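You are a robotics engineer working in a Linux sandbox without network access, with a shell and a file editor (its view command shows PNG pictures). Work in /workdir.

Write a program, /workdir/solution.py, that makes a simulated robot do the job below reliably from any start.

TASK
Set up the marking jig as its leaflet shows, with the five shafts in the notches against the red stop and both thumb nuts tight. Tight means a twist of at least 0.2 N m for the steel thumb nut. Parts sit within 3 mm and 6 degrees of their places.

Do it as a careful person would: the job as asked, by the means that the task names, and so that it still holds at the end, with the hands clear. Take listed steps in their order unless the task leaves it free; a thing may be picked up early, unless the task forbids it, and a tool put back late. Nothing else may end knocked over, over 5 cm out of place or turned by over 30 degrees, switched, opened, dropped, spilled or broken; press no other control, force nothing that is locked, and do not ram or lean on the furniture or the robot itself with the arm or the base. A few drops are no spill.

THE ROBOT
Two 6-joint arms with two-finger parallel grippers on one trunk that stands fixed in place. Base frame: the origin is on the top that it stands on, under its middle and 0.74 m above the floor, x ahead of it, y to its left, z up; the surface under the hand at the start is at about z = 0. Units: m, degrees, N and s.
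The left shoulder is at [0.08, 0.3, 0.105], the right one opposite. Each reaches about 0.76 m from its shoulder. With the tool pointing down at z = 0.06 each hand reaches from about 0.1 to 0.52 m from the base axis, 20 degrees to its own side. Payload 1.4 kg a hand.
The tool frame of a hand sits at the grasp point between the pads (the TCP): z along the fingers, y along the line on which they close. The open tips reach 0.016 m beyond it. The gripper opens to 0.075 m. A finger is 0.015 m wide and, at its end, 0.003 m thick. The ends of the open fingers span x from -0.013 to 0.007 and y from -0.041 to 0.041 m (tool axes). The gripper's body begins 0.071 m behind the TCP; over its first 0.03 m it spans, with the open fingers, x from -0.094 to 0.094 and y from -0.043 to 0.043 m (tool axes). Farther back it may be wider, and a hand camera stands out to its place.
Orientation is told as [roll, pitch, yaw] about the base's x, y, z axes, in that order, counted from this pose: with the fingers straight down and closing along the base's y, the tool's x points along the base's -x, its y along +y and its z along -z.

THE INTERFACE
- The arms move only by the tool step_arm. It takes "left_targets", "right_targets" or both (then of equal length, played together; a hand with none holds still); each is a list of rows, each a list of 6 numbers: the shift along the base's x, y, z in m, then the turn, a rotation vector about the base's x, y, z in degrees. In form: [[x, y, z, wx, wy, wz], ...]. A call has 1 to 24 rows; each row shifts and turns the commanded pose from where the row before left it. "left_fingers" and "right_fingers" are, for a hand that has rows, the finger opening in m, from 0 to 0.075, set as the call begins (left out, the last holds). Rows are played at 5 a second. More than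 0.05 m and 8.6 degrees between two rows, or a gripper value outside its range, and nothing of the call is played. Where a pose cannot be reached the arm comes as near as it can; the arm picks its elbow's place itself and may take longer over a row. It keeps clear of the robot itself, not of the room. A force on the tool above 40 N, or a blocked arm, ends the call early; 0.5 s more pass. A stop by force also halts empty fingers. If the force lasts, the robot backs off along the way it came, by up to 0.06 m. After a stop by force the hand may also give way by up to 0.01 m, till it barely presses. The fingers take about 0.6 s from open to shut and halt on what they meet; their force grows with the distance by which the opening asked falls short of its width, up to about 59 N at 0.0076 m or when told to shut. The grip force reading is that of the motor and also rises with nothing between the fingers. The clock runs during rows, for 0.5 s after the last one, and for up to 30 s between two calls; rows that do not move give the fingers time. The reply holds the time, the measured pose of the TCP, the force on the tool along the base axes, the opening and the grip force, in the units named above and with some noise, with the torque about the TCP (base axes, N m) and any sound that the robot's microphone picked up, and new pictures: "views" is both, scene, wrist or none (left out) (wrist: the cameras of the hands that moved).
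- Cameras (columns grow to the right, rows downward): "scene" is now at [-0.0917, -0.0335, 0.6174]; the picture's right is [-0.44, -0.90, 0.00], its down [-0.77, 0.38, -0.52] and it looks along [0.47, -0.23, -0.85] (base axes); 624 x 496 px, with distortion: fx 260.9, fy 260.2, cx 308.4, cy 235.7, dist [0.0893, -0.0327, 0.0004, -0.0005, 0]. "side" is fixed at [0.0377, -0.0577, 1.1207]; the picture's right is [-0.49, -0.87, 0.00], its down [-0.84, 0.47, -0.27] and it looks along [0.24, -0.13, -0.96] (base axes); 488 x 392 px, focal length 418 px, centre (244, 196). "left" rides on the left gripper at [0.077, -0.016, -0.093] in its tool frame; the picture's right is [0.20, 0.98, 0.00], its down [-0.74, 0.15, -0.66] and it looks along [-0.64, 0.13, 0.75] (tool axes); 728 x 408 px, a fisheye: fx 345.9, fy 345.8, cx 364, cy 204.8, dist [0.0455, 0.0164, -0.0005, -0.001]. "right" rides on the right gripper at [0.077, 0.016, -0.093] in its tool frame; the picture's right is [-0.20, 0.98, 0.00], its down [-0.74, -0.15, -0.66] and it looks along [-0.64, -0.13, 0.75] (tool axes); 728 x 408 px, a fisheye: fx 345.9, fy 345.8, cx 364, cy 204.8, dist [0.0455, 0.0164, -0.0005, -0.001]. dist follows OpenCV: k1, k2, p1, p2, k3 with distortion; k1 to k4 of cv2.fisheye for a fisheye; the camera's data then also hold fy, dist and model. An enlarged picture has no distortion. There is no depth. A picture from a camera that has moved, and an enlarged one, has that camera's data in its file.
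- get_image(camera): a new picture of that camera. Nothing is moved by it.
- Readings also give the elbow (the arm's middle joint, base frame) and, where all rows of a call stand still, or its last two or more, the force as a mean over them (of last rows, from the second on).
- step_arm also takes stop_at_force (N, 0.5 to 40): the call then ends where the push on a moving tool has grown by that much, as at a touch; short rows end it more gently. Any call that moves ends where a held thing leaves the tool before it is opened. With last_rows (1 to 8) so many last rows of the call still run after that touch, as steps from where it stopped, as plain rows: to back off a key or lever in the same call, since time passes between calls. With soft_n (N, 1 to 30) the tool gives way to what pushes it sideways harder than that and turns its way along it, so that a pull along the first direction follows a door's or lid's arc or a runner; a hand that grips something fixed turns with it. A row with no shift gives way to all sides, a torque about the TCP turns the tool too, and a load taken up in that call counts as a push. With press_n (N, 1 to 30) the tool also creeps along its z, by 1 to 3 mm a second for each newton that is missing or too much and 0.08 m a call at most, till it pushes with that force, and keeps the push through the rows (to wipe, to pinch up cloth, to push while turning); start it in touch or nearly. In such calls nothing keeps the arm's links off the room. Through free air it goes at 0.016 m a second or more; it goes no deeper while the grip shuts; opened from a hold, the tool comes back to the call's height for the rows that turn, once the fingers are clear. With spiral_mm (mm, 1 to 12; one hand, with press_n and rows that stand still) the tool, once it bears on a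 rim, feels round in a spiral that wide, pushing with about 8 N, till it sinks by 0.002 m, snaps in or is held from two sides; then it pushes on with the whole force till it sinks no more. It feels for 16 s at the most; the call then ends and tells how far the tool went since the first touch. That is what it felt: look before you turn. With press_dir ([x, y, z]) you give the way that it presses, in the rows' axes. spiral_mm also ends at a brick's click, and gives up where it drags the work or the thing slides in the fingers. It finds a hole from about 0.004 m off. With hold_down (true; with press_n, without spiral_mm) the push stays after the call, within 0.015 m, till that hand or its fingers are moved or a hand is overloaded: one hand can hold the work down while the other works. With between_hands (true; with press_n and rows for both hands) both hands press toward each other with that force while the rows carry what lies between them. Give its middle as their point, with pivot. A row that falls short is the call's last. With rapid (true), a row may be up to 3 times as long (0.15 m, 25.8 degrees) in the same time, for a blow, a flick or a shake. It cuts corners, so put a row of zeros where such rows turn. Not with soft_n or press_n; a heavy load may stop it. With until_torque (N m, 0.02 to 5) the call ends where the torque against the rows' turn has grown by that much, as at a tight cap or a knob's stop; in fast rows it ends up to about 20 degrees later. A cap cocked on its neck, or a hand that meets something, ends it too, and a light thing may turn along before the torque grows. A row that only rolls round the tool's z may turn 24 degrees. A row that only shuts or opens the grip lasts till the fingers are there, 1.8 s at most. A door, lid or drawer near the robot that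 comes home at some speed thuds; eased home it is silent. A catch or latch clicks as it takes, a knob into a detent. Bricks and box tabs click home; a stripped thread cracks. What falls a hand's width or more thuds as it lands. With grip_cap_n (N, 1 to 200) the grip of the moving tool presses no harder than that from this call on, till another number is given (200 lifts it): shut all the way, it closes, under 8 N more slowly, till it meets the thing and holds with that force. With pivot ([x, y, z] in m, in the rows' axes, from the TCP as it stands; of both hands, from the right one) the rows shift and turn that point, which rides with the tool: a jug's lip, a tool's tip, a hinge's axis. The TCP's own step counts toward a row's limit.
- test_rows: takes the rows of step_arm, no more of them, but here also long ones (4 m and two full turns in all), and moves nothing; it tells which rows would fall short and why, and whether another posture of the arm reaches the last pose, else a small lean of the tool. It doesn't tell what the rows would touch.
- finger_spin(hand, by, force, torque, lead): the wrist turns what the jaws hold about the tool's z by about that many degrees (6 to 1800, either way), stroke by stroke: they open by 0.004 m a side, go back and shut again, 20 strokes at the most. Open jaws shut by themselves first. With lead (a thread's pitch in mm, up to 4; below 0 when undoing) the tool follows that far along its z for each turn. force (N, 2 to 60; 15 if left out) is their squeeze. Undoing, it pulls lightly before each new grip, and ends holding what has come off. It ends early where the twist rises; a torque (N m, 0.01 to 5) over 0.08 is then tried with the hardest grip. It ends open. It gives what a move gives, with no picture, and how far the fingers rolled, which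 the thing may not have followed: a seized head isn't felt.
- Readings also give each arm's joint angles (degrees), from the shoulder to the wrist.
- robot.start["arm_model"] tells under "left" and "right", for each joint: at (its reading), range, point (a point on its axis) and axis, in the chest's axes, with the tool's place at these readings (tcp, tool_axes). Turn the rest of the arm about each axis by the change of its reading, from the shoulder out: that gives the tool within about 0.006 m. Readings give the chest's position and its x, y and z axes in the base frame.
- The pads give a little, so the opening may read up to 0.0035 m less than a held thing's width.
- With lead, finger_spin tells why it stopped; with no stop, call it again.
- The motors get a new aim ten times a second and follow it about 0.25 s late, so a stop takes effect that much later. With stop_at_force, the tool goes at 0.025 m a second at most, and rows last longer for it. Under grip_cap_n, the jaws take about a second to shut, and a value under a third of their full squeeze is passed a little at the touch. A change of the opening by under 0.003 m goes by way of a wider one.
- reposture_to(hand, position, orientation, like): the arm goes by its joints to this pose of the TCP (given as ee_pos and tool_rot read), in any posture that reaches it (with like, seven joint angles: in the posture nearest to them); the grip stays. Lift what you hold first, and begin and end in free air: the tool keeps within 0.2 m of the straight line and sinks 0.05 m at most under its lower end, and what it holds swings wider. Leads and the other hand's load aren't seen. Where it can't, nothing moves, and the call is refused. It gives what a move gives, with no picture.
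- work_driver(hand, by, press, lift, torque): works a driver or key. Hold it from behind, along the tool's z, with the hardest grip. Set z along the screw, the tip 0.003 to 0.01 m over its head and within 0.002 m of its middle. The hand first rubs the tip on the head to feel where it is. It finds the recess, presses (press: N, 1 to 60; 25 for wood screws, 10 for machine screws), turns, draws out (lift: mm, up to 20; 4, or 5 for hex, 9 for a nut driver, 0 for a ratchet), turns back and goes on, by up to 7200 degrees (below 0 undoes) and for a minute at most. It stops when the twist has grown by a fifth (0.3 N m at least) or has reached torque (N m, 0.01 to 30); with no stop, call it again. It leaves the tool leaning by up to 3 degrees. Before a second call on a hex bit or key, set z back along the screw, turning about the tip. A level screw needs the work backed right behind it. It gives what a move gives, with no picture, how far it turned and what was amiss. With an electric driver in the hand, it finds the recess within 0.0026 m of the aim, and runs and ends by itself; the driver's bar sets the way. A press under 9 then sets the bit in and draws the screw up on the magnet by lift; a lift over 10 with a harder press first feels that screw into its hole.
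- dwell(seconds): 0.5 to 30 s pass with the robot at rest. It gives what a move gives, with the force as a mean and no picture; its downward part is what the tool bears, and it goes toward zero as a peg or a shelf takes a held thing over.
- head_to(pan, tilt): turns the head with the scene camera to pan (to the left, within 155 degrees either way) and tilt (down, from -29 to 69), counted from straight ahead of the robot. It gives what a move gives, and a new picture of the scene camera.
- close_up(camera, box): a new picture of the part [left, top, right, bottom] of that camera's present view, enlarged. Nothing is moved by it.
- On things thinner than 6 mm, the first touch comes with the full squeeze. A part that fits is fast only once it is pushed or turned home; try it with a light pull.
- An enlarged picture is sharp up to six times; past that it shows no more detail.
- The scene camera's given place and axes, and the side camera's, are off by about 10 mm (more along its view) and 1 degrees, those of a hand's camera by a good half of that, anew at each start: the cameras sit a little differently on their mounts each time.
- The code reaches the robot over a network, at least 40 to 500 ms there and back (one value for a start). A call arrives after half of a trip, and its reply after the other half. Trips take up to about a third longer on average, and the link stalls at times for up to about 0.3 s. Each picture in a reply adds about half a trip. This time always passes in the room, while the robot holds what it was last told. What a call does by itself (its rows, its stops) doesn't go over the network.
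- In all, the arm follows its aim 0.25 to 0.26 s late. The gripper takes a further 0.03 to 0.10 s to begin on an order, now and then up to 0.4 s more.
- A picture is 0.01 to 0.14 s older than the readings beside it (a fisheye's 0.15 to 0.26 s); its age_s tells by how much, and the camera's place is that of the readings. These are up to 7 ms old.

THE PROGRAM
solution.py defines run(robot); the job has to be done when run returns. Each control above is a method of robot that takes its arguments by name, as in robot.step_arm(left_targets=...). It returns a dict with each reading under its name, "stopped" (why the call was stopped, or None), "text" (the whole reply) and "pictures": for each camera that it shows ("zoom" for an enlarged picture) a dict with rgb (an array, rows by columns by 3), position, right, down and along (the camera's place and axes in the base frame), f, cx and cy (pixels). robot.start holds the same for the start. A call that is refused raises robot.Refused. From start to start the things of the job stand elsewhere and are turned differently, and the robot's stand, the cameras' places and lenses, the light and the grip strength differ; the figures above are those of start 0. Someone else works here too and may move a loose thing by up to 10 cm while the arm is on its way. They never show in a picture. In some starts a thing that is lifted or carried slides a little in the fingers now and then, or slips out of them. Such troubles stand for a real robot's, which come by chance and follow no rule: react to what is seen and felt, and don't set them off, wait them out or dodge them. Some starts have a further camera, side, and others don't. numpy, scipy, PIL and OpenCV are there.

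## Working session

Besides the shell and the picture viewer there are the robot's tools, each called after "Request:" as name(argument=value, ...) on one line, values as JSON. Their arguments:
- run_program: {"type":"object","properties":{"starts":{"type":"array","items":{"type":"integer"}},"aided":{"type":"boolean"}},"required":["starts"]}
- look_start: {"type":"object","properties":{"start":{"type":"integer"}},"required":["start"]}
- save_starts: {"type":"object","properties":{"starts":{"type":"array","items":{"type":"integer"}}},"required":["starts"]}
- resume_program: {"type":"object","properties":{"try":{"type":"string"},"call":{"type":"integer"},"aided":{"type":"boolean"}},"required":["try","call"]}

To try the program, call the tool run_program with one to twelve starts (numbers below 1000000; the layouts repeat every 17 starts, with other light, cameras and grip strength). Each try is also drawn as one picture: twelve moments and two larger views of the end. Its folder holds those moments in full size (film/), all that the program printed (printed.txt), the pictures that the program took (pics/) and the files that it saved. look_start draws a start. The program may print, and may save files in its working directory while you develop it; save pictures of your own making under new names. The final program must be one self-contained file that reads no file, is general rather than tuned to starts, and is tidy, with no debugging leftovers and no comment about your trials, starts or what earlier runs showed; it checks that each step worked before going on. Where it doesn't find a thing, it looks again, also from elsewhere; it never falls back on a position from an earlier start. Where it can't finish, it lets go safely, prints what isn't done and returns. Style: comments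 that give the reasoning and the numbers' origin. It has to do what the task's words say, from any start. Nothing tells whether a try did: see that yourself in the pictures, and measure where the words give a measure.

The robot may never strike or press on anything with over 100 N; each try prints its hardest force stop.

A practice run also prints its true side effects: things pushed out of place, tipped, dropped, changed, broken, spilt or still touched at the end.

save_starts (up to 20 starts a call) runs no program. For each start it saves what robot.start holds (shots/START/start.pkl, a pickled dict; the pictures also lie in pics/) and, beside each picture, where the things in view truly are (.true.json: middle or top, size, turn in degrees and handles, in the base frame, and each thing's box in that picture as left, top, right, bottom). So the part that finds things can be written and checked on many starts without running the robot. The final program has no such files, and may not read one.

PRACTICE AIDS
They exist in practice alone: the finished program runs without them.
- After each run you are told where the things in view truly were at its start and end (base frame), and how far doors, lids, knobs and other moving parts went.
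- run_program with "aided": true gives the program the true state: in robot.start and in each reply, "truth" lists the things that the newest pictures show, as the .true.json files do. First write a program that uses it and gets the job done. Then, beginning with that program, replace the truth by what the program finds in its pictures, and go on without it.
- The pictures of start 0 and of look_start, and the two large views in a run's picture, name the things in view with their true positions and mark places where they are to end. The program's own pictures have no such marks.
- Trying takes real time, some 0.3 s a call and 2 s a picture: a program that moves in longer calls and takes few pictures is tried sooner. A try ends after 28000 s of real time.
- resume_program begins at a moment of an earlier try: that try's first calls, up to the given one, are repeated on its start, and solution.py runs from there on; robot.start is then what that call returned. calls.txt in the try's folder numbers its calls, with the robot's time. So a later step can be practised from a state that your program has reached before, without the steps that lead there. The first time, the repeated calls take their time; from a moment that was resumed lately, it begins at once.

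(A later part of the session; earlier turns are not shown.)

View /workdir/v/m1.png

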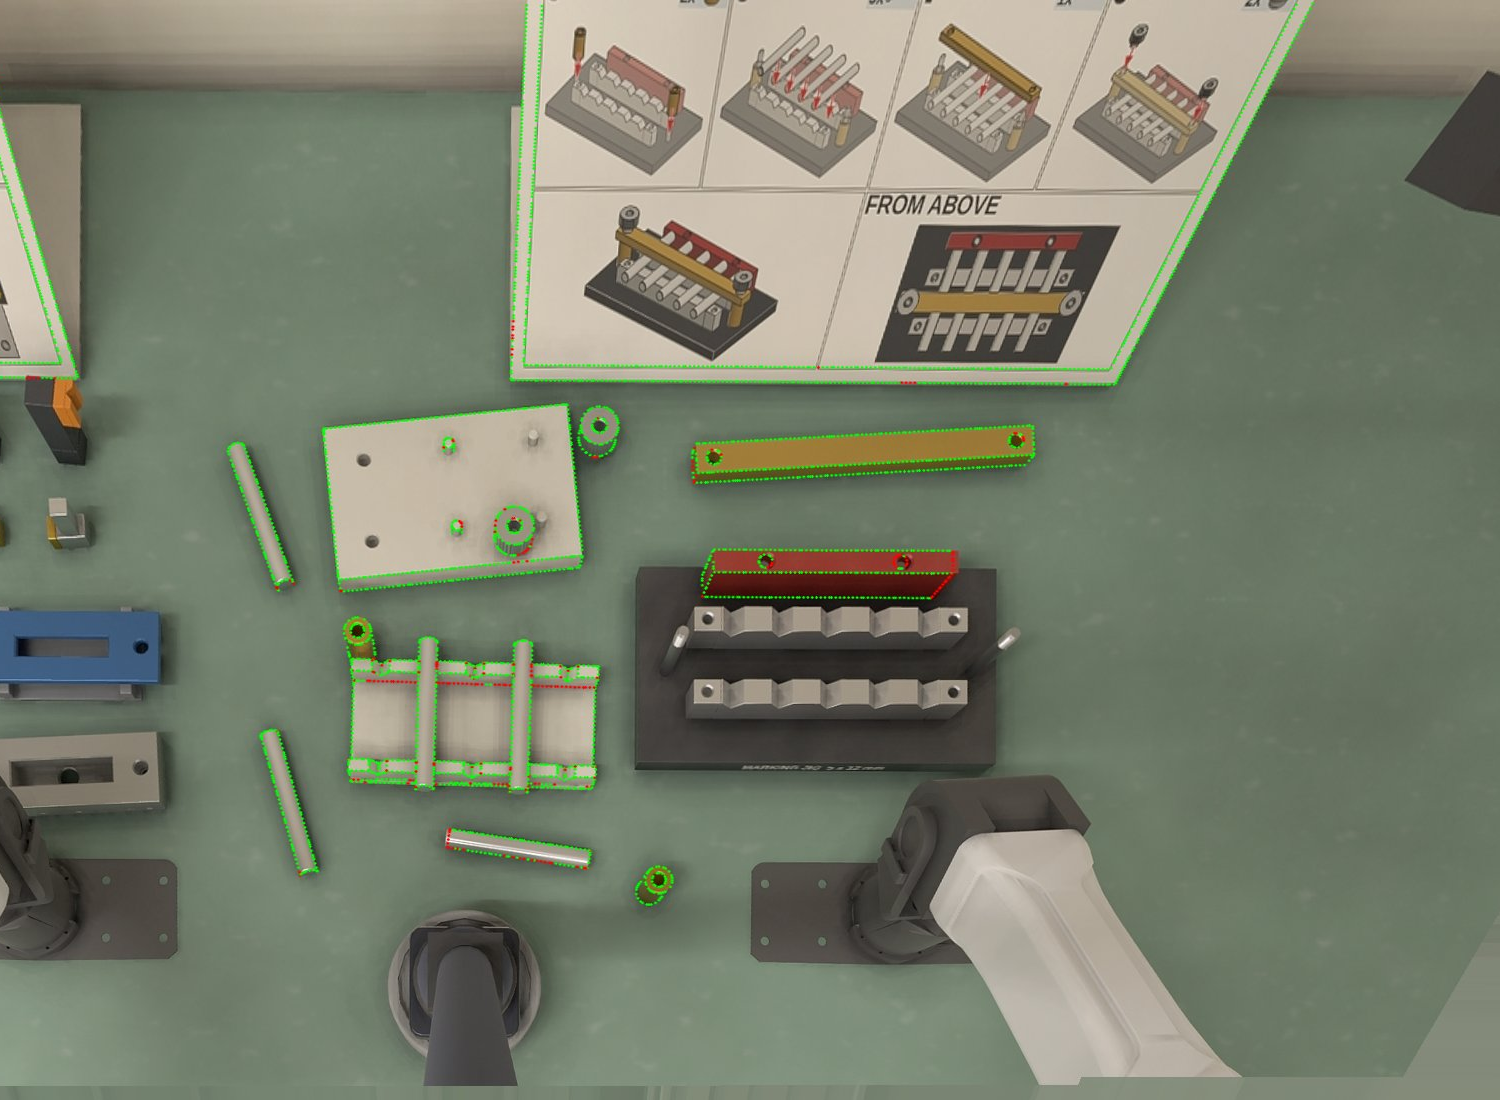

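```bash
cd /workdir && wc -l src/* && cat src/h_bench.py
```

```text
    94 src/a_geom.py
   149 src/b_shape.py
   112 src/c_shapes.py
   128 src/d_belief.py
   300 src/e_view.py
    60 src/f_arm.py
   256 src/g_rig.py
   416 src/h_bench.py
   241 src/i_plan.py
   102 src/j_move.py
   522 src/k_job.py
     6 src/z_run.py
  2386 total


# ---------------------------------------------------------------------------
# The bench: what lies on it, and where there is room.
# ---------------------------------------------------------------------------

class Terrain:
    """The heights over the bench in mm, one cell to the mm; 255 stands for a wall."""
    CORNER, SIZE = np.array([-0.25, -0.95]), np.array([1050, 1750])

    def __init__(self, solids, ground=None):
        self.maps = {0: np.zeros(self.SIZE, np.uint8) if ground is None else ground.copy()}
        for solid in solids:
            for planes, corners in zip(solid.shape.planes, solid.shape.corners):
                self.paint(planes @ inverse(solid.T), *self.cells(apply(solid.T, corners)))

    def cells(self, points):
        return [((points[..., k] - self.CORNER[k]) / MM + 0.5).clip(0, self.SIZE[k] - 1).astype(np.int32)
                for k in (0, 1)]

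    def paint(self, planes, i, j):
        window = np.s_[i.min():i.max() + 1, j.min():j.max() + 1]
        x, y = (index * MM + corner for index, corner in zip(np.ogrid[window], self.CORNER))
        top, bottom = np.inf, -np.inf
        for a, b, c, d in np.unique(planes, axis=0):
            z = -(a * x + b * y + d) / (c if abs(c) > 1e-9 else 1e-9)
            top, bottom = (np.minimum(top, z), bottom) if c > -1e-9 else (top, np.maximum(bottom, z))
        height = np.where(top > bottom, np.rint(top / MM), 0).clip(0, 255).astype(np.uint8)
        self.maps[0][window] = np.maximum(self.maps[0][window], height)

    def room(self, points, margin=0):
        """How high points are over all that lies within margin (mm) of them; a margin below 0 forgives."""
        if margin not in self.maps:
            self.maps[margin] = (cv2.dilate if margin > 0 else cv2.erode)(self.maps[0], disc(abs(margin)))
        heights = self.maps[margin][tuple(self.cells(points))]
        return np.where(heights == 255, -1, points[..., 2] - heights * MM)

    def away(self, height=0):
        """For each cell, how many mm it is from anything over this height."""
        return cv2.distanceTransform((self.maps[0] <= height).astype(np.uint8), cv2.DIST_L2, 5)

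    def bears(self, shape, T):
        """Whether a thing can rest at T: what it touches has to lie all around under its middle."""
        points = apply(T, shape.skin(4 * MM))
        touching = (points[self.room(points, 2) < 2.5 * MM, :2] - T[:2, 3]) / MM
        if not len(touching):
            return False
        return cv2.pointPolygonTest(cv2.convexHull(touching.astype(np.float32)), (0, 0), True) > -4


class Kind(NamedTuple):
    count: int
    colour: str
    turn: int             # degrees about the vertical after which its outline is the same again
    attitudes: tuple      # the ways it may lie: turns about its x and y in degrees, and what they cost


UPRIGHT = ((0, 0, 0),)
KINDS = {    # in the order of the search: large things first, since small ones may lie on them
    "plate": Kind(1, "dark", 180, UPRIGHT),
    "board": Kind(1, "pale", 180, UPRIGHT),
    "rack": Kind(1, "pale", 180, UPRIGHT),
    "leaflet": Kind(2, "pale", 360, UPRIGHT),
    "bar": Kind(1, "brass", 180, UPRIGHT),
    "stop": Kind(1, "red", 180, ((0, 0, 0), (90, 0, 0.03))),
    "rail": Kind(2, "steel", 180, ((0, 0, 0), (90, 0, 0.03), (-90, 0, 0.03), (180, 0, 0.06))),
    "shaft": Kind(5, "steel", 180, ((0, 90, 0), (0, 78, 0.04), (0, 102, 0.04))),
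    "sleeve": Kind(2, "brass", 180, ((0, 0, 0), (0, 90, 0.02), (0, 62, 0.05), (0, 118, 0.05))),
    "nut": Kind(2, "steel", 360, ((0, 0, 0), (0, 180, 0), (0, 28, 0.05), (0, 56, 0.02), (0, 90, 0.02),
                                 (0, 122, 0.05), (0, 150, 0.05))),
    "dowel": Kind(2, "steel", 180, ((0, 0, 0), (0, 90, 0.02))),
}
FIXTURES = ("plate", "board", "rack", "leaflet")
RODS = ("shaft", "sleeve", "nut", "dowel")
SOCKETS = {    # where things are kept: 10 mm deep in holes, over pegs, in the rack's notches
    **{("plate", kind): [seat.T for seat in SEATS if seat.kind == kind] for kind in KINDS},
    ("board", "dowel"): [pose(np.array([x, y, 21]) * MM) for x, y in BOARD_HOLES],
    ("board", "nut"): [pose(np.array([x, y, 23.5]) * MM) for x, y in BOARD_HOLES + [(0, -28), (0, 28)]],
    ("board", "sleeve"): [pose(np.array([x, y, 29.5]) * MM) for x, y in BOARD_HOLES + [(0, -28), (0, 28)]],
    ("rack", "shaft"): [pose(np.array([x, 0, 20]) * MM) @ turned(0, np.pi / 2) for x in NOTCHES],
}
MAST = Solid(SHAPES["mast"], pose())


@functools.cache
def attitudes(kind):
    """The costs and poses in which kind may lie on the bench. From one to the next, its ends move by 4 mm."""
    found, turn_range = [], KINDS[kind].turn * DEG
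    for roll, pitch, cost in KINDS[kind].attitudes:
        attitude = turned(1, pitch * DEG) @ turned(0, roll * DEG)
        corners = apply(attitude, SHAPES[kind].hull)
        attitude[2, 3] = 0 if kind in FIXTURES else -corners[:, 2].min()
        count = int(turn_range * np.linalg.norm(corners[:, :2], axis=1).max() / (4 * MM))
        headings = np.linspace(0, turn_range, count, endpoint=False)
        if kind in RODS and pitch % 180 == 0:
            headings = [0]
        elif kind == "leaflet":    # it faces its reader
            headings = headings[np.cos(headings) > 0.97]
        found += [(cost, turned(2, heading) @ attitude) for heading in headings]
    return found


class Bench:
    def __init__(self, rig):
        self.rig, self.belief = rig, rig.belief
        self.things = []
        self.mistakes = []    # what a near look did not bear out
        self.failures = []    # each hand and pose of the tool at which something went wrong
        self.clutter = np.zeros(Terrain.SIZE, np.uint8)    # the heights of all that has no model
        self.stale = True     # whether things may no longer be as they are believed to be

    def all(self, *kinds):
        return [thing for thing in self.things if thing.kind in kinds]

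    @property
    def plate(self):
        if not self.all("plate"):
            raise Trouble("the plate is not in sight")
        return self.all("plate")[0]

    @property
    def robot(self):
        return [MAST] + [solid for hand in self.rig.hands for solid in hand.trunk + hand.solids]

    @property
    def turrets(self):
        return [Solid(SHAPES["sweep"], hand.stand @ pose(hand.arm.base)) for hand in self.rig.hands]

    def but(self, *bodies):
        """All that can hide something, but for these."""
        robot = [solid for hand in self.rig.hands for solid in hand.solids + hand.trunk[1:]]
        return [thing for thing in self.things if thing not in bodies] + robot

    def terrain(self, *without):
        standing = [thing for thing in self.things if thing not in without and thing.parent not in self.rig.hands]
        return Terrain(standing + self.turrets + [MAST], self.clutter)

    @property
    def loose(self):
        return [thing for thing in self.things if thing.kind not in FIXTURES and not thing.seat]

    def on_plate(self, part):
        points = apply(inverse(self.plate.T) @ part.T, part.shape.skin(4 * MM))
        return (np.abs(points[:, :2]) < np.array([118, 63]) * MM).all(1).any()

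    def burdens(self, part):
        """The loose things that part would take along if it were lifted."""
        points = apply(part.T, part.shape.skin(3 * MM))
        points = np.vstack([points + rise * MM * Z for rise in (5, 10, 16, 24)])
        return [other for other in self.loose if other is not part and other.at[2] > part.at[2] + MM
                and np.linalg.norm(other.at - part.at) < other.shape.reach + part.shape.reach
                and other.shape.distance(apply(inverse(other.T), points)).min() < -1.5 * MM]

    def add(self, body, doubt):
        self.things.append(body)
        self.belief.enrol(body, doubt)

    def remove(self, body):
        self.things.remove(body)
        self.belief.drop(body)

    def disbelieve(self, body):
        self.mistakes.append(Body(body.kind, body.T))
        self.remove(body)

    def sight(self, view, body, need=0.6, jump=None):
        """Looks for body near its place. If the picture bears it out, the belief learns from that.

        With jump, a covariance, it may also have slipped or been moved. In a wide search some
        pose always fits by chance, the more so for a small thing, so it has to fit much better.
        """
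        doubt, others = self.belief.between(body, view.carrier), self.but(body)
        seen = view.locate(body.shape, body.T, doubt, others)
        if jump is not None and seen.support < 0.85:
            far = view.locate(body.shape, body.T, doubt + jump, others)
            if far.support > max(seen.support + 0.1 + 2 / (far.count + 1), 0.55):
                self.belief.rehang(body, body.parent, jump)
                seen, doubt = far, doubt + jump
        if seen.support >= need:
            self.belief.learn(body, view.carrier, twist_to(body.T, seen.T), doubt, seen.doubt)
        return seen

    def identify(self, view, nut):
        """From afar a nut looks much the same whichever way up it is. So from near, every way is tried.

        Its faces are circles, which two tilts show alike. But the wrong tilt changes with the
        view, so the last three looks have their say too. A flat nut gets a lead, since its sides
        mirror the bench and hardly show; one that is truly tilted wins by twice as much.
        """
        def same(A, B):
            return A[:3, 2] @ B[:3, 2] > np.cos(12 * DEG)

        def standing(way):
            merit, T = way
            past = [max([-0.15] + [lead for lead, other in look if same(T, other)]) for look in nut.verdicts[-3:]]
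            prior = 0.09 * same(T, nut.T) if held else 0.03 * same(T, nut.T) + 0.08 * (abs(T[2, 2]) > 0.97)
            return merit + sum(past) + prior

        held = nut.parent is view.carrier
        doubt = self.belief.between(nut, view.carrier) + spread(2 if held else (7, 7, 2), 9)
        ways = [pose(nut.at) @ turned(2, heading * DEG) @ turned(1, tilt * DEG)
                for _, tilt, _ in KINDS["nut"].attitudes for heading in range(0, 360, 30 if tilt % 180 else 360)]
        others, found = self.but(nut), []
        for T in [nut.T] + [T for T in ways if not held or abs(T[:3, 2] @ view.carrier.T[:3, 1]) < 0.3]:
            seen = view.locate(nut.shape, T, doubt, others, tries=2000, keep=2)
            found.append((seen.merit - 3 / (seen.count + 1), seen.T))
        if DEBUG: DEBUG('identify', [(standing(way), way[1], way[0]) for way in found])
        best, top = max(found, key=standing)[1], max(merit for merit, _ in found)
        nut.verdicts.append([(merit - top, T) for merit, T in found])
        if not same(best, nut.T):
            sight = best[:3, 3] - view.T[:3, 3]
            ground, lowest = (apply(T, nut.shape.hull)[:, 2].min() for T in (nut.T, best))
            nut.T = best if held else shifted(best, sight * (ground - lowest) / sight[2])
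            self.belief.rehang(nut, nut.parent, spread(2 if held else (2, 2, 0.5), 6))

    def orient(self, view, target):
        """Fixes a hand's camera by what it sees of the bench. False if that is not as it should be.

        One thing alone may fit in a wrong pose, so all are first sought as one rigid scene.
        """
        hand = view.carrier
        near = [thing for thing in self.things if thing is not hand.held and thing.kind != "leaflet"
                and np.linalg.norm(thing.at - hand.T[:3, 3]) < 0.2 + thing.shape.reach]
        votes = {thing: view.samples(thing.shape, thing.T, self.but(thing))[3].sum() for thing in near}
        near = sorted((thing for thing in near if votes[thing] > 6), key=votes.get, reverse=True)
        if sum(votes[thing] for thing in near if thing is not target or thing.kind == "plate") < 25:
            return True
        scenery, largest = view.scenery(near, self.but()), near[0]
        # If the scene is not found, the arm gets a share of its first doubt back; but loose things may have moved.
        for share in (0, 0.1, 1) if largest.kind in FIXTURES else (0, 0.1):
            self.belief.loosen(hand, share * np.diag(hand.SIGMAS ** 2))
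            doubt = self.belief.between(largest, hand) + spread(1.2, 0.3)
            seen = view.locate(scenery, largest.T, doubt, [], keep=6)
            fit = view.score(*view.samples(scenery, seen.T, [])[1:3], 3) if seen.count else 0
            if DEBUG: DEBUG('orient', share, fit, seen, twist_to(largest.T, seen.T), near)
            if fit > 0.5 and seen.surprise < 3.8 + share:
                self.belief.learn(largest, hand, twist_to(largest.T, seen.T), doubt, seen.doubt)
                for thing in near[:3]:
                    if thing is not target and votes[thing] > 12:
                        self.stale |= self.sight(view, thing, 0.62).support < 0.25
                return True
        return False

    def sketches(self, view, kind, strange):
        """Slides drawings of kind over the pixels of its colour. Returns scores, costs and poses."""
        shape, spec = SHAPES[kind], KINDS[kind]
        coloured = cv2.dilate(view.colours[spec.colour].astype(np.uint8), disc(4))
        coloured &= 1 - cv2.erode(view.shadow(self.all(kind) + self.robot), disc(8))
        if kind != "leaflet":    # a small thing can lean against the foot of a wall or a leaflet
            coloured &= 1 - cv2.erode(view.colours["vast"] | view.shadow(self.all("leaflet")), np.ones((81, 81)))
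        # Other things lie on a fixture, and the sides of steel mirror the bench.
        filled = coloured | view.colours["other"] & (kind in FIXTURES) | ~view.covered & (kind == "leaflet")
        pixels = np.argwhere(coloured[::4, ::4])[:, ::-1] * 4
        patches = pixels // int(0.26 * view.f) @ [1, 1000]    # within 15 degrees a drawing hardly changes
        found = []
        for patch, (cost, attitude) in itertools.product(np.unique(patches), attitudes(kind)):
            spots = pixels[patches == patch]
            middle = spots.mean(0, keepdims=True)
            T = pose(view.ground(middle, attitude[2, 3])[0], attitude[:3, :3])
            core = view.project(apply(T, shape.core))[0] - middle
            spots = spots[view.read(filled, spots + core[:, None]).mean(0) > (0.8 if kind in FIXTURES else 0.5)]
            if len(spots):
                _, drawing, normals = view.ballot(shape, T, [], 60)
                if not len(drawing):
                    continue
                scores = view.novelty(drawing + (spots - middle)[:, None], normals) - cost
                # Print is full of edges too, but has no bare bench around it.
                corners = cv2.convexHull((drawing - middle).astype(np.float32))[:, 0]
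                scores -= 0.4 * view.read(strange, spots + (corners + 14 * unit(corners))[:, None]).mean(0)
                best = np.argsort(-scores)[:12]
                found += zip(scores[best], itertools.repeat(cost), view.ground(spots[best], T[2, 3]),
                             itertools.repeat(T[:3, :3]))
        return [(cost, pose(*where)) for _, cost, *where in sorted(found, key=lambda sketch: -sketch[0])[:3000]]

    def guesses(self, view, kind, terrain, strange):
        """Distinct poses in which a thing of this kind may lie, each with its cost and its covariance."""
        taken, guesses, apart = [], [], (25 if kind in FIXTURES else 9) * MM
        for cost, T in self.sketches(view, kind, strange):
            near = [other for other in taken if np.linalg.norm(other[:3, 3] - T[:3, 3]) < apart]
            if len(near) > 2 or any(np.trace(other[:3, :3].T @ T[:3, :3]) > 2.97 for other in near):
                continue
            taken.append(T)
            rests = [T] if kind in FIXTURES else self.rests(view, kind, T, terrain)
            if kind not in FIXTURES + RODS and len(rests) and rests[0][2, 3] > T[2, 3] + 3 * MM:
                # A long part may have just one end on something.
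                guesses.append((cost + 0.04, shifted(T, (rests[0] - T)[:3, 3] / 2), spread((50, 50, 6), 7)))
            for rested in rests:
                if cost > 0.03:    # it leans on something
                    doubt = spread((50, 50, 4), 8)
                else:
                    doubt = spread((50, 50, 1 if rested[2, 3] > T[2, 3] else 0.5),
                                   (3, 3, 5) if kind in RODS else (0.4, 0.4, 3))
                guesses.append((cost, rested, doubt))
                if kind == "plate":
                    guesses.append((cost, rested @ turned(2, np.pi), doubt))
            if len(taken) >= (6 if kind in FIXTURES else 12) * KINDS[kind].count:
                break
        for holder in self.things:
            for T in SOCKETS.get((holder.kind, kind), []):
                guesses.append((-0.12 if kind == "dowel" else -0.03, holder.T @ T, spread((1.5, 1, 0.5), 1)))
        return guesses

    def rests(self, view, kind, T, terrain):
        """The poses on the line of sight to T at which a thing comes to lie on what is there already."""
        rise = (view.T[:3, 3] - T[:3, 3]) / (view.T[2, 3] - T[2, 3])
        poses = shifted(np.tile(T, (45, 1, 1)), np.arange(45)[:, None] * MM * rise)
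        free = terrain.room(apply(poses, SHAPES[kind].skin(4 * MM)), -2).min(1) > -0.5 * MM
        return poses[free & np.r_[True, ~free[:-1]]]

    def fit(self, view, kind, T, doubt):
        """The Sighting of a thing that an overview's drawing has put at T."""
        body = Body(kind, T)
        self.add(body, doubt)
        doubt, others = self.belief.between(body, view.carrier), self.but(body)
        self.remove(body)
        starts = [T]
        if kind in FIXTURES:    # it lies within 4 mm of that line of sight, but the camera's height is unsure
            sight = np.r_[unit(T[:3, 3] - view.T[:3, 3]), 0, 0, 0]
            across = (np.diag([1, 1, 1, 0, 0, 0]) - np.outer(sight, sight)) / (4 * MM) ** 2
            starts = view.search(body.shape, T, np.linalg.inv(np.linalg.inv(doubt) + across), others)[0]
        return max((view.refine(body.shape, start, T, doubt, others, 5) for start in starts),
                   key=lambda seen: seen.merit)

    def discover(self, view, kind):
        """Adds the things of this kind that are still unknown, as far as the overview shows them."""
        shape, terrain, known, fits = SHAPES[kind], Terrain(self.things), len(self.all(kind)), []
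        strange = view.colours["other"] & ~self.explained(view, 3)
        for cost, T, doubt in self.guesses(view, kind, terrain, strange):
            seen = self.fit(view, kind, T, doubt)
            covers = view.shadow([Solid(shape, seen.T)])
            if seen.support < 0.3 or kind != "leaflet" and view.covered[covers > 0].mean() < 0.9:
                continue
            # A look-alike within some other thing borrows known edges, or has more of that thing around it.
            fresh = view.novelty(*view.ballot(shape, seen.T, self.but(), 60)[1:])
            x, y, w, h = cv2.boundingRect(covers)
            window = np.s_[max(y - 9, 0):y + h + 9, max(x - 9, 0):x + w + 9]
            around = cv2.dilate(covers[window], disc(8)) > cv2.dilate(covers[window], disc(4))
            cost += 0.5 * strange[window][around].mean()
            cost += 0.15 * (1 - seen.count / len(view.samples(shape, seen.T, [])[0]))    # for what is hidden
            cost += 0.12 * sum(wrong.kind == kind and misfit(wrong, seen.T) < 7 * MM for wrong in self.mistakes)
            if kind not in FIXTURES and not terrain.bears(shape, seen.T):
                cost += 0.15
            fits.append(((seen.merit + fresh) / 2 - cost, seen, T, doubt, covers > 0))
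        for score, seen, T, doubt, covers in sorted(fits, key=lambda fit: -fit[0]):
            twin = view.shadow(self.all(kind))[covers].mean() > 0.35
            if DEBUG and not twin: DEBUG('found', kind, score, seen)
            if score > 0.45 and not twin and len(self.all(kind)) < KINDS[kind].count:
                body = Body(kind, T)
                self.add(body, doubt)
                before = self.belief.between(body, view.carrier)
                seen = view.refine(shape, seen.T, T, before, self.but(body), 2)
                self.belief.learn(body, view.carrier, twist_to(T, seen.T), before, seen.doubt)
                view.erase(body, self.but(body))
        if known < len(self.all(kind)) < KINDS[kind].count:    # those just found may have crowded out the rest
            self.discover(view, kind)

    def explained(self, view, rim):
        """The pixels within rim of a known thing, or within 20 mm of the robot, which is known less well."""
        robot = cv2.dilate(view.shadow(self.robot), np.ones((57, 57)))
        return (cv2.dilate(view.shadow(self.things), disc(rim)) | robot) > 0

    def survey(self, view, kinds=KINDS):
        """Checks what is known against an overview, and seeks in it what is missing."""
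        for thing in [thing for kind in kinds for thing in self.all(kind)]:
            if not thing.parent:    # what sits in the jig is half hidden; that is checked from near
                seen = self.sight(view, thing, 0.5, spread((6, 6, 0.3), (0.2, 0.2, 3)))
                if seen.support < 0.45 and seen.count > 12:
                    self.remove(thing)
        if not self.all("plate"):    # if it has been moved, what sits on it has gone along
            riders = [thing for thing in self.things if thing.seat]
            self.things = [thing for thing in self.things if not thing.seat]
            self.discover(view, "plate")
            for rider in riders:
                if self.all("plate"):
                    rider.parent = self.plate
                    self.things.append(rider)
                else:
                    self.belief.drop(rider)
        missing = [kind for kind in kinds if len(self.all(kind)) < KINDS[kind].count]
        for thing in self.things if missing else []:
            view.erase(thing, self.but(thing))
        for kind in missing:
            self.discover(view, kind)

    def chart(self, view):
        """Maps all that is not bench and has no model, as high as it could be and still look like this."""
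        other = cv2.dilate(view.colours["other"].astype(np.uint8), disc(3)) | ~view.covered
        strange = (view.colours["other"] & ~self.explained(view, 6)).astype(np.uint8)
        strange = cv2.morphologyEx(strange, cv2.MORPH_OPEN, disc(3))
        cells = np.moveaxis(np.indices((*Terrain.SIZE // 5, 1)), 0, -1)[:, :, 0]
        points = (5 * cells + [2, 2, 0]) * MM + [*Terrain.CORNER, 0]
        heights, standing = np.zeros(cells.shape[:2], np.uint8), None
        for z in range(0, 260, 10):
            pixels = view.project(points + z * MM * Z)[0]
            if z <= 20:    # the sides of a low steel thing do not show, only its top
                heights[view.read(strange, pixels) > 0] = 35
            standing = view.read(strange, pixels) if z == 0 else standing & view.read(other, pixels)
            heights[standing > 0] = min(max(z + 10, 35), 255)
        # Behind the arms, where the elbows swing, the head sees little but floor. A side wall goes on there.
        heights[points[..., 0] < 0] = 0
        rear = np.searchsorted(points[:, 0, 0], 0.15)
        heights[:rear, heights[rear] == 255] = 255
        self.clutter = cv2.dilate(np.kron(heights, np.ones((5, 5), np.uint8)), disc(4))

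    def embolden(self, parts):
        """The chart errs on the safe side. Where that leaves no way to these parts, it is cut down a step.

        Low clutter right at a part is most likely that part. False if nothing is left to cut.
        """
        away = Terrain(parts).away()
        own = (away < 25) & (self.clutter > 0) & (self.clutter <= 35)
        tall = (away < 130) & (self.clutter > 45) & (self.clutter < 255)
        self.clutter[own] = 0
        self.clutter[tall] = np.maximum(0.7 * self.clutter[tall], 45)
        return own.any() or tall.any()
DEBUG = None
```

```bash
cd /workdir && cat src/d_belief.py src/e_view.py
```

```text
# ---------------------------------------------------------------------------
# Belief: one Kalman filter over the poses of all things and over the errors of
# the head and the arms. A picture tells where a thing is from a camera; the
# filter shares that out, so every look also calibrates the arm that took it.
# ---------------------------------------------------------------------------

class Belief:
    SIZE = 240    # room for two arms, the head and some thirty things

    def __init__(self):
        self.P = np.zeros((self.SIZE, self.SIZE))
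        self.members = []

    def enrol(self, member, doubt):
        """Gives member this covariance, and no ties to what was known before."""
        if member not in self.members:
            taken = [i for other in self.members for i in other.slots]
            member.slots = np.setdiff1d(np.arange(self.SIZE), taken)[:len(doubt)]
            self.members.append(member)
        self.P[member.slots] = self.P[:, member.slots] = 0
        self.loosen(member, doubt)

    def drop(self, member):
        self.members.remove(member)

    def loosen(self, member, doubt):
        self.P[np.ix_(member.slots, member.slots)] += doubt

    def rehang(self, body, parent, doubt):
        """From now on body rides on parent (None: the bench), give or take doubt (base axes)."""
        T, motion = body.T, body.motion(body.at)
        if parent:
            motion = motion - parent.motion(body.at)
        if parent is not body.parent:
            body.verdicts = []
        body.parent, body.T = parent, T
        into = carry_over(body.frame[:3, :3].T, np.zeros(3))
        change = np.eye(self.SIZE)
        change[body.slots] = into @ motion
        self.P = change @ self.P @ change.T
        self.loosen(body, into @ doubt @ into.T)

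    def between(self, body, carrier):
        """The covariance of body's pose as carrier has it."""
        link = body.motion(body.at) - carrier.motion(body.at)
        return link @ self.P @ link.T

    def learn(self, body, carrier, twist, before, after):
        """Takes in that body lies twist off, with its covariance down from before to after."""
        link = body.motion(body.at) - carrier.motion(body.at)
        gain = self.P @ link.T @ np.linalg.inv(before)
        self.P -= gain @ (before - after) @ gain.T
        self.P = (self.P + self.P.T) / 2
        change = gain @ twist
        for member in self.members:
            member.nudge(change[member.slots])


class Body:
    """A thing with a shape. It stands on the bench or rides on a parent: a hand or another body."""

    def __init__(self, kind, T, parent=None):
        self.kind, self.shape, self.parent = kind, SHAPES[kind], parent
        self.T, self.slots = T, None
        self.seat = None      # the seat in the jig in which it has been seen to sit
        self.verdicts = []    # for each look since it came to lie here, how well each way of lying fitted

    @property
    def frame(self):
        return self.parent.T if self.parent else np.eye(4)

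    @property
    def T(self):
        return self.frame @ self.local

    @T.setter
    def T(self, T):
        self.local = inverse(self.frame) @ T

    @property
    def at(self):
        return self.T[:3, 3]

    def nudge(self, change):
        self.local = twisted(self.local, change)

    def motion(self, point):
        """The twist that each of the filter's numbers gives to this body, taken at point."""
        motion = self.parent.motion(point) if self.parent else np.zeros((6, Belief.SIZE))
        motion[:, self.slots] += carry_over(self.frame[:3, :3], point - self.at)
        return motion


class Solid(NamedTuple):
    """A part of the robot: it hides things and is in the way, but is not looked for."""
    shape: Shape
    T: np.ndarray


class Carrier:
    """What a camera rides on. update() sets its true pose T, and the basis: how T moves with its errors."""

    def __init__(self, belief, sigmas):
        self.belief, self.errors = belief, np.zeros(len(sigmas))
        self.T, self.basis = np.eye(4), np.zeros((6, len(sigmas)))
        belief.enrol(self, np.diag(np.square(sigmas)))

    def update(self):
        raise NotImplementedError

    def nudge(self, change):
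        self.errors += change
        self.update()

    def motion(self, point):
        motion = np.zeros((6, Belief.SIZE))
        motion[:, self.slots] = carry_over(np.eye(3), point - self.T[:3, 3]) @ self.basis
        return motion

    def forget(self, share, sigmas):
        """The last errors (as many as sigmas) belong to one posture: a move loses a share of them."""
        slots, kept = self.slots[-len(sigmas):], np.sqrt(1 - share)
        self.errors[-len(sigmas):] *= kept
        self.belief.P[slots] *= kept
        self.belief.P[:, slots] *= kept
        self.belief.P[slots, slots] += share * np.square(sigmas)


# ---------------------------------------------------------------------------
# Seeing: the edges of a shape are laid over a picture and drawn to its edges.
# ---------------------------------------------------------------------------

def camera_pose(picture):
    u, _, v = np.linalg.svd(np.array([picture["right"], picture["down"], picture["along"]]).T)
    return pose(picture["position"], u @ v)


def disc(radius):
    return cv2.getStructuringElement(cv2.MORPH_ELLIPSE, (2 * radius + 1,) * 2)


def edge_weight(step):
    """Grain makes steps of about 1 grey level a pixel, the faintest true edges about 4."""
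    step = np.maximum(step, 0)
    return step * step / (step * step + 9)


class Sighting(NamedTuple):
    T: np.ndarray         # the pose that fits best
    doubt: np.ndarray     # its covariance
    support: float        # the share of the visible edges that the picture bears out
    count: int            # of edge samples in sight
    surprise: float       # how many deviations it lies from where it was expected

    @property
    def merit(self):
        return self.support - 0.004 * self.surprise ** 2


class View:
    """An enlarged picture. Its camera sits at mount on the carrier: a hand or the head."""
    TURNS = 12    # edge directions that the search tells apart

    def __init__(self, picture, carrier, mount):
        self.rgb, self.carrier, self.mount = picture["rgb"], carrier, mount
        self.f, self.centre = picture["f"], np.array([picture["cx"], picture["cy"]]) - 0.5
        self.size = np.array(self.rgb.shape[1::-1])
        smooth = cv2.GaussianBlur(self.rgb.astype(np.float32), (0, 0), 0.8)
        # Steel mirrors the bench, so it often differs in hue alone: hue counts double.
        grey = smooth.mean(2, keepdims=True)
        smooth -= grey / 2
        gain = 220 / np.percentile(grey[::4, ::4], 70)    # evens out the light
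        self.slopes = [cv2.Scharr(smooth, -1, *way, scale=gain / 32) for way in ((1, 0), (0, 1))]

    @property
    def T(self):
        return self.carrier.T @ self.mount

    def project(self, points):
        """Pixels and depths of base-frame points."""
        local = apply(inverse(self.T), points)
        depth = np.maximum(local[..., 2:], 1e-4)
        return local[..., :2] / depth * self.f + self.centre, depth[..., 0]

    def holds(self, pixels, rim=3):
        return ((pixels >= rim) & (pixels <= self.size - 1 - rim)).all(-1)

    def direction(self, normals):
        angle = np.arctan2(normals[..., 1], normals[..., 0])
        return np.rint(angle / np.pi * self.TURNS).astype(int) % self.TURNS

    def edge_maps(self, reach, window=np.s_[:, :]):
        """For each direction, how strong an edge lies within about reach pixels (0 to 255)."""
        du, dv = (slope[window] for slope in self.slopes)
        uu, uv, vv = (np.einsum("ijk,ijk->ij", a, b) for a, b in ((du, du), (du, dv), (dv, dv)))
        maps = np.zeros((self.TURNS, *uu.shape), np.uint8)
        for k, angle in enumerate(np.arange(self.TURNS) * np.pi / self.TURNS):
            c, s = float(np.cos(angle)), float(np.sin(angle))
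            step = np.maximum(c * c * uu + 2 * c * s * uv + s * s * vv, 0)
            step = np.sqrt(step) - 1.5 * np.sqrt(np.maximum(uu + vv - step, 0))
            beside = (cv2.warpAffine(step, np.array([[1, 0, d * c], [0, 1, d * s]]), step.shape[::-1]) for d in (1, -1))
            crests = (255 * edge_weight(step * (step >= np.maximum(*beside)))).astype(np.uint8)
            maps[k] = cv2.GaussianBlur(cv2.dilate(crests, disc(reach - 1)), (0, 0), 0.5 * reach)
        return maps

    def samples(self, shape, T, others, spacing=4):
        """The edge samples that nothing hides: points, pixels, normals in the picture, votes.

        The samples of one edge share its error, so however long it is, it has at most six
        votes. Else a shaft's sides would outvote its ends.
        """
        eye = self.T[:3, 3]
        points, tangents, runs = shape.outline(apply(inverse(T), eye))
        points, tangents = apply(T, points), tangents @ T[:3, :3].T
        pixels, depth = self.project(points)
        normals = unit(self.project(points + 1e-4 * tangents)[0] - pixels)[:, ::-1] * [1, -1]
        keep = np.flatnonzero(self.holds(pixels) & (depth > 0.02))
        for solid, where in [(shape, T)] + [(body.shape, body.T) for body in others]:
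            sights = points[keep] - eye
            share = np.clip(sights @ (where[:3, 3] - eye) / (sights ** 2).sum(1), 0, 1)
            near = np.linalg.norm(eye + share[:, None] * sights - where[:3, 3], axis=1) < solid.reach
            if near.any():
                into = inverse(where)
                near[near] = solid.hides(apply(into, eye), apply(into, points[keep[near]]))
                keep = keep[~near]
        # One sample to each cell and direction, so that far edges count no more than near ones.
        cell = np.c_[pixels[keep] // spacing, self.direction(normals[keep]) // 3] @ [1, 1e4, 1e8]
        keep = keep[np.sort(np.unique(cell, return_index=True)[1])]
        return points[keep], pixels[keep], normals[keep], 1 / (1 + np.bincount(runs[keep])[runs[keep]] / 6)

    def ballot(self, shape, T, others, count):
        """Points, pixels and normals of so many samples, drawn by their votes."""
        *samples, votes = self.samples(shape, T, others)
        some = np.searchsorted(np.cumsum(votes), (np.arange(count) + 0.5) / count * votes.sum())
        return [values[some[:count * (len(votes) > 0)]] for values in samples]

    def scenery(self, things, others):
        """The visible edges of several things as one shape, in the frame of the first."""
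        shape, into = Shape(), inverse(things[0].T)
        for thing in things:
            hiding = [other for other in others if other is not thing]
            count = int(self.samples(thing.shape, thing.T, hiding)[3].sum())
            for point, _, (u, v) in zip(*self.ballot(thing.shape, thing.T, hiding, count)):
                shape.edge(apply(into, point[None]) / MM, (into @ self.T)[:3, :3] @ [v, -u, 0])
        shape.reach = 0    # it hides nothing
        return shape

    def cells(self, pixels):
        return [(pixels[..., k] + 0.5).clip(0, self.size[k] - 1).astype(np.int32) for k in (0, 1)]

    def score(self, pixels, normals, reach):
        """How well each row of pixels lies within reach of edges with these normals, from 0 to 1."""
        u, v = self.cells(pixels)
        left, top = (max(index.min() - 2 * reach, 0) for index in (u, v))
        maps = self.edge_maps(reach, np.s_[top:v.max() + 2 * reach, left:u.max() + 2 * reach])
        return maps[self.direction(normals), v - top, u - left].mean(-1) / 255

    def match(self, pixels, normals, reach):
        """For each sample the offset along its normal to the likeliest edge, and that edge's weight."""
        span = int(np.ceil(reach)) + 1
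        offsets = np.arange(-span, span + 0.1, 0.5)
        where = (pixels[:, None] + offsets[:, None] * normals[:, None]).astype(np.float32)
        du, dv = (cv2.remap(slope, where, None, cv2.INTER_LINEAR) for slope in self.slopes)
        nu, nv = normals[:, None, :1], normals[:, None, 1:]
        step = np.linalg.norm(du * nu + dv * nv, axis=-1) - np.linalg.norm(du * nv - dv * nu, axis=-1)
        before, here, after = step[:, :-2], step[:, 1:-1], step[:, 2:]
        crest = np.where((here >= before) & (here > after), np.maximum(here, 0), 0)
        best = np.arange(len(pixels)), (np.sqrt(crest) * np.exp(-(offsets[1:-1] / reach) ** 2)).argmax(1)
        bend = np.minimum(before[best] - 2 * here[best] + after[best], -1e-6)
        fine = np.clip(0.25 * (before[best] - after[best]) / bend, -0.25, 0.25)
        return offsets[1:-1][best[1]] + fine, edge_weight(crest[best])

    def flow(self, points, origin):
        """How the points' pixels move with a twist about origin: an array of points x 2 x 6."""
        pixels, depth = self.project(points)
        axes = self.T[:3, :3].T
        slope = (self.f * axes[:2] - (pixels - self.centre)[:, :, None] * axes[2]) / depth[:, None, None]
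        return np.concatenate([slope, np.cross((points - origin)[:, None], slope)], axis=2)

    def search(self, shape, T, doubt, others, tries=12000, keep=4):
        """The few poses within three deviations of T at which edges lie best, and their reach."""
        points, _, normals = self.ballot(shape, T, others, 100)
        root = np.linalg.cholesky(doubt)
        # Along the main axes of the edges' motion, a grid as fine as the edge maps are wide.
        flow = np.einsum("nk,nkj->nj", normals, self.flow(points, T[:3, 3]) @ root)
        _, sizes, axes = np.linalg.svd(flow / np.sqrt(len(points)), full_matrices=False)
        if sizes.max(initial=0) < 0.8:
            return [T], 2
        for reach in (2, 3, 4, 6, 9, 14):
            halves = (3 * sizes / reach).astype(int)
            if np.prod(2.0 * halves + 1) < 4 * tries:
                break
        grid = np.indices(2 * halves + 1).reshape(len(halves), -1).T - halves
        steps = grid * reach / np.maximum(sizes, 1e-6) @ axes
        inside = np.linalg.norm(steps, axis=1) <= 3.3
        grid, steps = grid[inside], steps[inside]
        moves = root[:3].T[:, None] + np.cross(root[3:].T[:, None], points - T[:3, 3])
        pixels = self.project(points + np.tensordot(steps, moves, 1))[0]
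        score = self.score(pixels, normals, reach) - 0.006 * (steps ** 2).sum(1)
        found = []
        while len(found) < keep and score.max() > -1:
            best = score.argmax()
            found.append(twisted(T, root @ steps[best]))
            score[(np.abs(grid - grid[best]).max(1) <= 2) | (score < score[best] - 0.15)] = -1
        return found, reach

    def refine(self, shape, start, T, doubt, others, reach):
        """Draws the shape from start onto the edges, while doubt holds it toward T."""
        stiffness, found = np.linalg.inv(doubt), start
        for reach in [r for r in (14, 8, 5) if r <= 1.8 * reach] + [3, 2, 2]:
            points, pixels, normals, votes = self.samples(shape, found, others)
            if len(points) < 8:
                return Sighting(T, doubt, 0.0, len(points), 0.0)
            offset, strength = self.match(pixels, normals, reach)
            slope = np.einsum("nk,nkj->nj", normals, self.flow(points, found[:3, 3]))
            # An edge is seen to 0.3 pixels and modelled to 0.15 mm.
            variance = 0.3 ** 2 + (0.15 * MM * self.f / self.project(points)[1]) ** 2
            weight = 0.6 * strength * votes / variance
            back, change = twist_to(found, T), np.zeros(6)
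            for scale in (0.6 * reach, 0.4 * reach, 0.3 * reach):
                miss = offset - slope @ change
                trust = weight / (1 + miss ** 2 / (scale ** 2 + variance)) ** 2
                H = stiffness + slope.T @ (trust[:, None] * slope)
                change = np.linalg.solve(H, stiffness @ back + slope.T @ (trust * offset))
            found = twisted(found, change)
        off = twist_to(T, found)
        support = np.average(strength * np.exp(-((offset - slope @ change) / 1.6) ** 4), weights=votes)
        return Sighting(found, np.linalg.inv(H), float(support), len(points), np.sqrt(off @ stiffness @ off))

    def locate(self, shape, T, doubt, others, **effort):
        """The best Sighting of a shape that is expected at T with covariance doubt."""
        count = len(self.samples(shape, T, others, spacing=6)[0])
        if count < 8:
            return Sighting(T, doubt, 0.0, count, 0.0)
        starts, reach = self.search(shape, T, doubt, others, **effort)
        return max((self.refine(shape, start, T, doubt, others, reach) for start in starts),
                   key=lambda seen: seen.merit)


class Overview(View):
    """Pictures from one place, redrawn as that of one camera that looks straight down.

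    In it a thing looks much the same wherever it lies, so it can be sought by sliding a
    drawing of it about. The pictures' given poses become mounts through into.
    """
    PIXEL = 0.7 * MM
    AREA = np.array([[-0.07, -0.88], [0.70, 0.72]])    # all that the hands can reach

    def __init__(self, pictures, carrier, into):
        cameras = [carrier.T @ into @ camera_pose(picture) for picture in pictures]
        eye = cameras[0][:3, 3]
        down, f = pose(eye, np.array([-Y, -X, -Z]).T), eye[2] / self.PIXEL
        low, high = self.AREA.clip(eye[:2] - 1.5 * eye[2], eye[:2] + 1.5 * eye[2])
        size, centre = ((high - low)[::-1] / self.PIXEL).astype(int), (high - eye[:2])[::-1] / self.PIXEL
        rgb, weights = np.zeros((*size[::-1], 3), np.uint8), np.zeros(size[::-1], np.float32)
        for picture, camera in zip(pictures, cameras):
            lenses = [np.array([[k, 0, u], [0, k, v], [0, 0, 1]]) for k, u, v in
                      ((picture["f"], picture["cx"] - 0.5, picture["cy"] - 0.5), (f, *centre))]
            warp = lenses[0] @ camera[:3, :3].T @ down[:3, :3] @ np.linalg.inv(lenses[1])
            # A picture weighs the more, the farther from its rim or from the black beyond the lens.
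            lit = np.pad(cv2.blur(picture["rgb"], (3, 3)).max(2)[1:-1, 1:-1] > 1, 1).astype(np.uint8)
            tent = (cv2.distanceTransform(lit, cv2.DIST_L2, 3) - 3).clip(1e-3, 60)
            drawn, weight = (cv2.warpPerspective(layer, warp, size.tolist(), borderMode=cv2.BORDER_REPLICATE,
                                                 flags=cv2.INTER_LINEAR | cv2.WARP_INVERSE_MAP)
                             for layer in (np.ascontiguousarray(picture["rgb"], np.uint8), tent))
            rgb, weights = cv2.blendLinear(rgb, drawn, weights, weight), weights + weight
        self.covered = weights > 1
        super().__init__({"rgb": rgb, "f": f, "cx": centre[0] + 0.5, "cy": centre[1] + 0.5},
                         carrier, inverse(carrier.T) @ down)

    def holds(self, pixels, rim=3):
        return super().holds(pixels, rim) & self.read(self.covered, pixels)

    def read(self, mask, pixels):
        u, v = self.cells(pixels)
        return mask[v, u]

    def ground(self, pixels, height):
        """The points at this height that the pixels show."""
        rays = np.c_[(pixels - self.centre) / self.f, np.ones(len(pixels))] @ self.T[:3, :3].T
        return self.T[:3, 3] + rays * (height - self.T[2, 3]) / rays[:, 2:]

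    def shadow(self, solids):
        """The pixels that these bodies cover."""
        mask = np.zeros(self.covered.shape, np.uint8)
        for solid in solids:
            for corners in solid.shape.corners:
                pixels, depths = self.project(apply(solid.T, corners))
                if depths.min() > 0.01:
                    cv2.fillConvexPoly(mask, cv2.convexHull(np.rint(pixels).astype(np.int32)), 1)
        return mask

    def unexplained(self):
        """The edge maps, less the edges that have been erased."""
        return self.edge_maps(4)

    def erase(self, body, others):
        """Edges that are accounted for drop out of the further search."""
        _, pixels, normals, _ = self.samples(body.shape, body.T, others)
        for pixel, direction in zip(pixels.astype(int).tolist(), self.direction(normals)):
            for k in (-1, 0, 1):
                cv2.circle(self.unexplained[(direction + k) % self.TURNS], pixel, 4, 0, -1)

    def novelty(self, pixels, normals):
        """As score, on the edges that are not yet accounted for."""
        u, v = self.cells(pixels)
        return self.unexplained[self.direction(normals), v, u].sum(-1) / 255 / max(len(normals), 1)

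    def colours(self):
        """Masks by name. Set against the bench's own colour, they hold in any light."""
        tones = np.log(cv2.GaussianBlur(self.rgb.astype(np.float32), (0, 0), 1.2) + 4)
        tones[..., ::2] -= tones[..., 1:2]    # red and blue against green, which stands for the lightness
        some = tones[::5, ::5][self.covered[::5, ::5]]
        greenness = -some[:, 0] - 0.5 * some[:, 2]
        tones -= np.median(some[greenness > np.percentile(greenness, 65)], axis=0)
        warm, light, cold = tones.transpose(2, 0, 1)
        # So measured, the plate is (0.2, 0.1, -0.7), red (1.3, 0), brass (0.4, -0.8), steel (0.2, 0.1).
        other = (np.hypot(warm, cold) > 0.13) & self.covered
        grey = other & (np.abs(warm - 0.25) < 0.3) & (cold > -0.3)
        # What is over 17 cm across is a wall or a leaflet.
        vast = cv2.morphologyEx(other.astype(np.uint8), cv2.MORPH_OPEN, np.ones((243, 243)))
        return {"other": other, "red": other & (warm > 0.8), "brass": other & (cold < -0.5) & (warm < 0.8),
                "dark": grey & (light < -0.3), "steel": grey & (light > -0.3), "pale": grey & (light > 0),
                "vast": vast}
```

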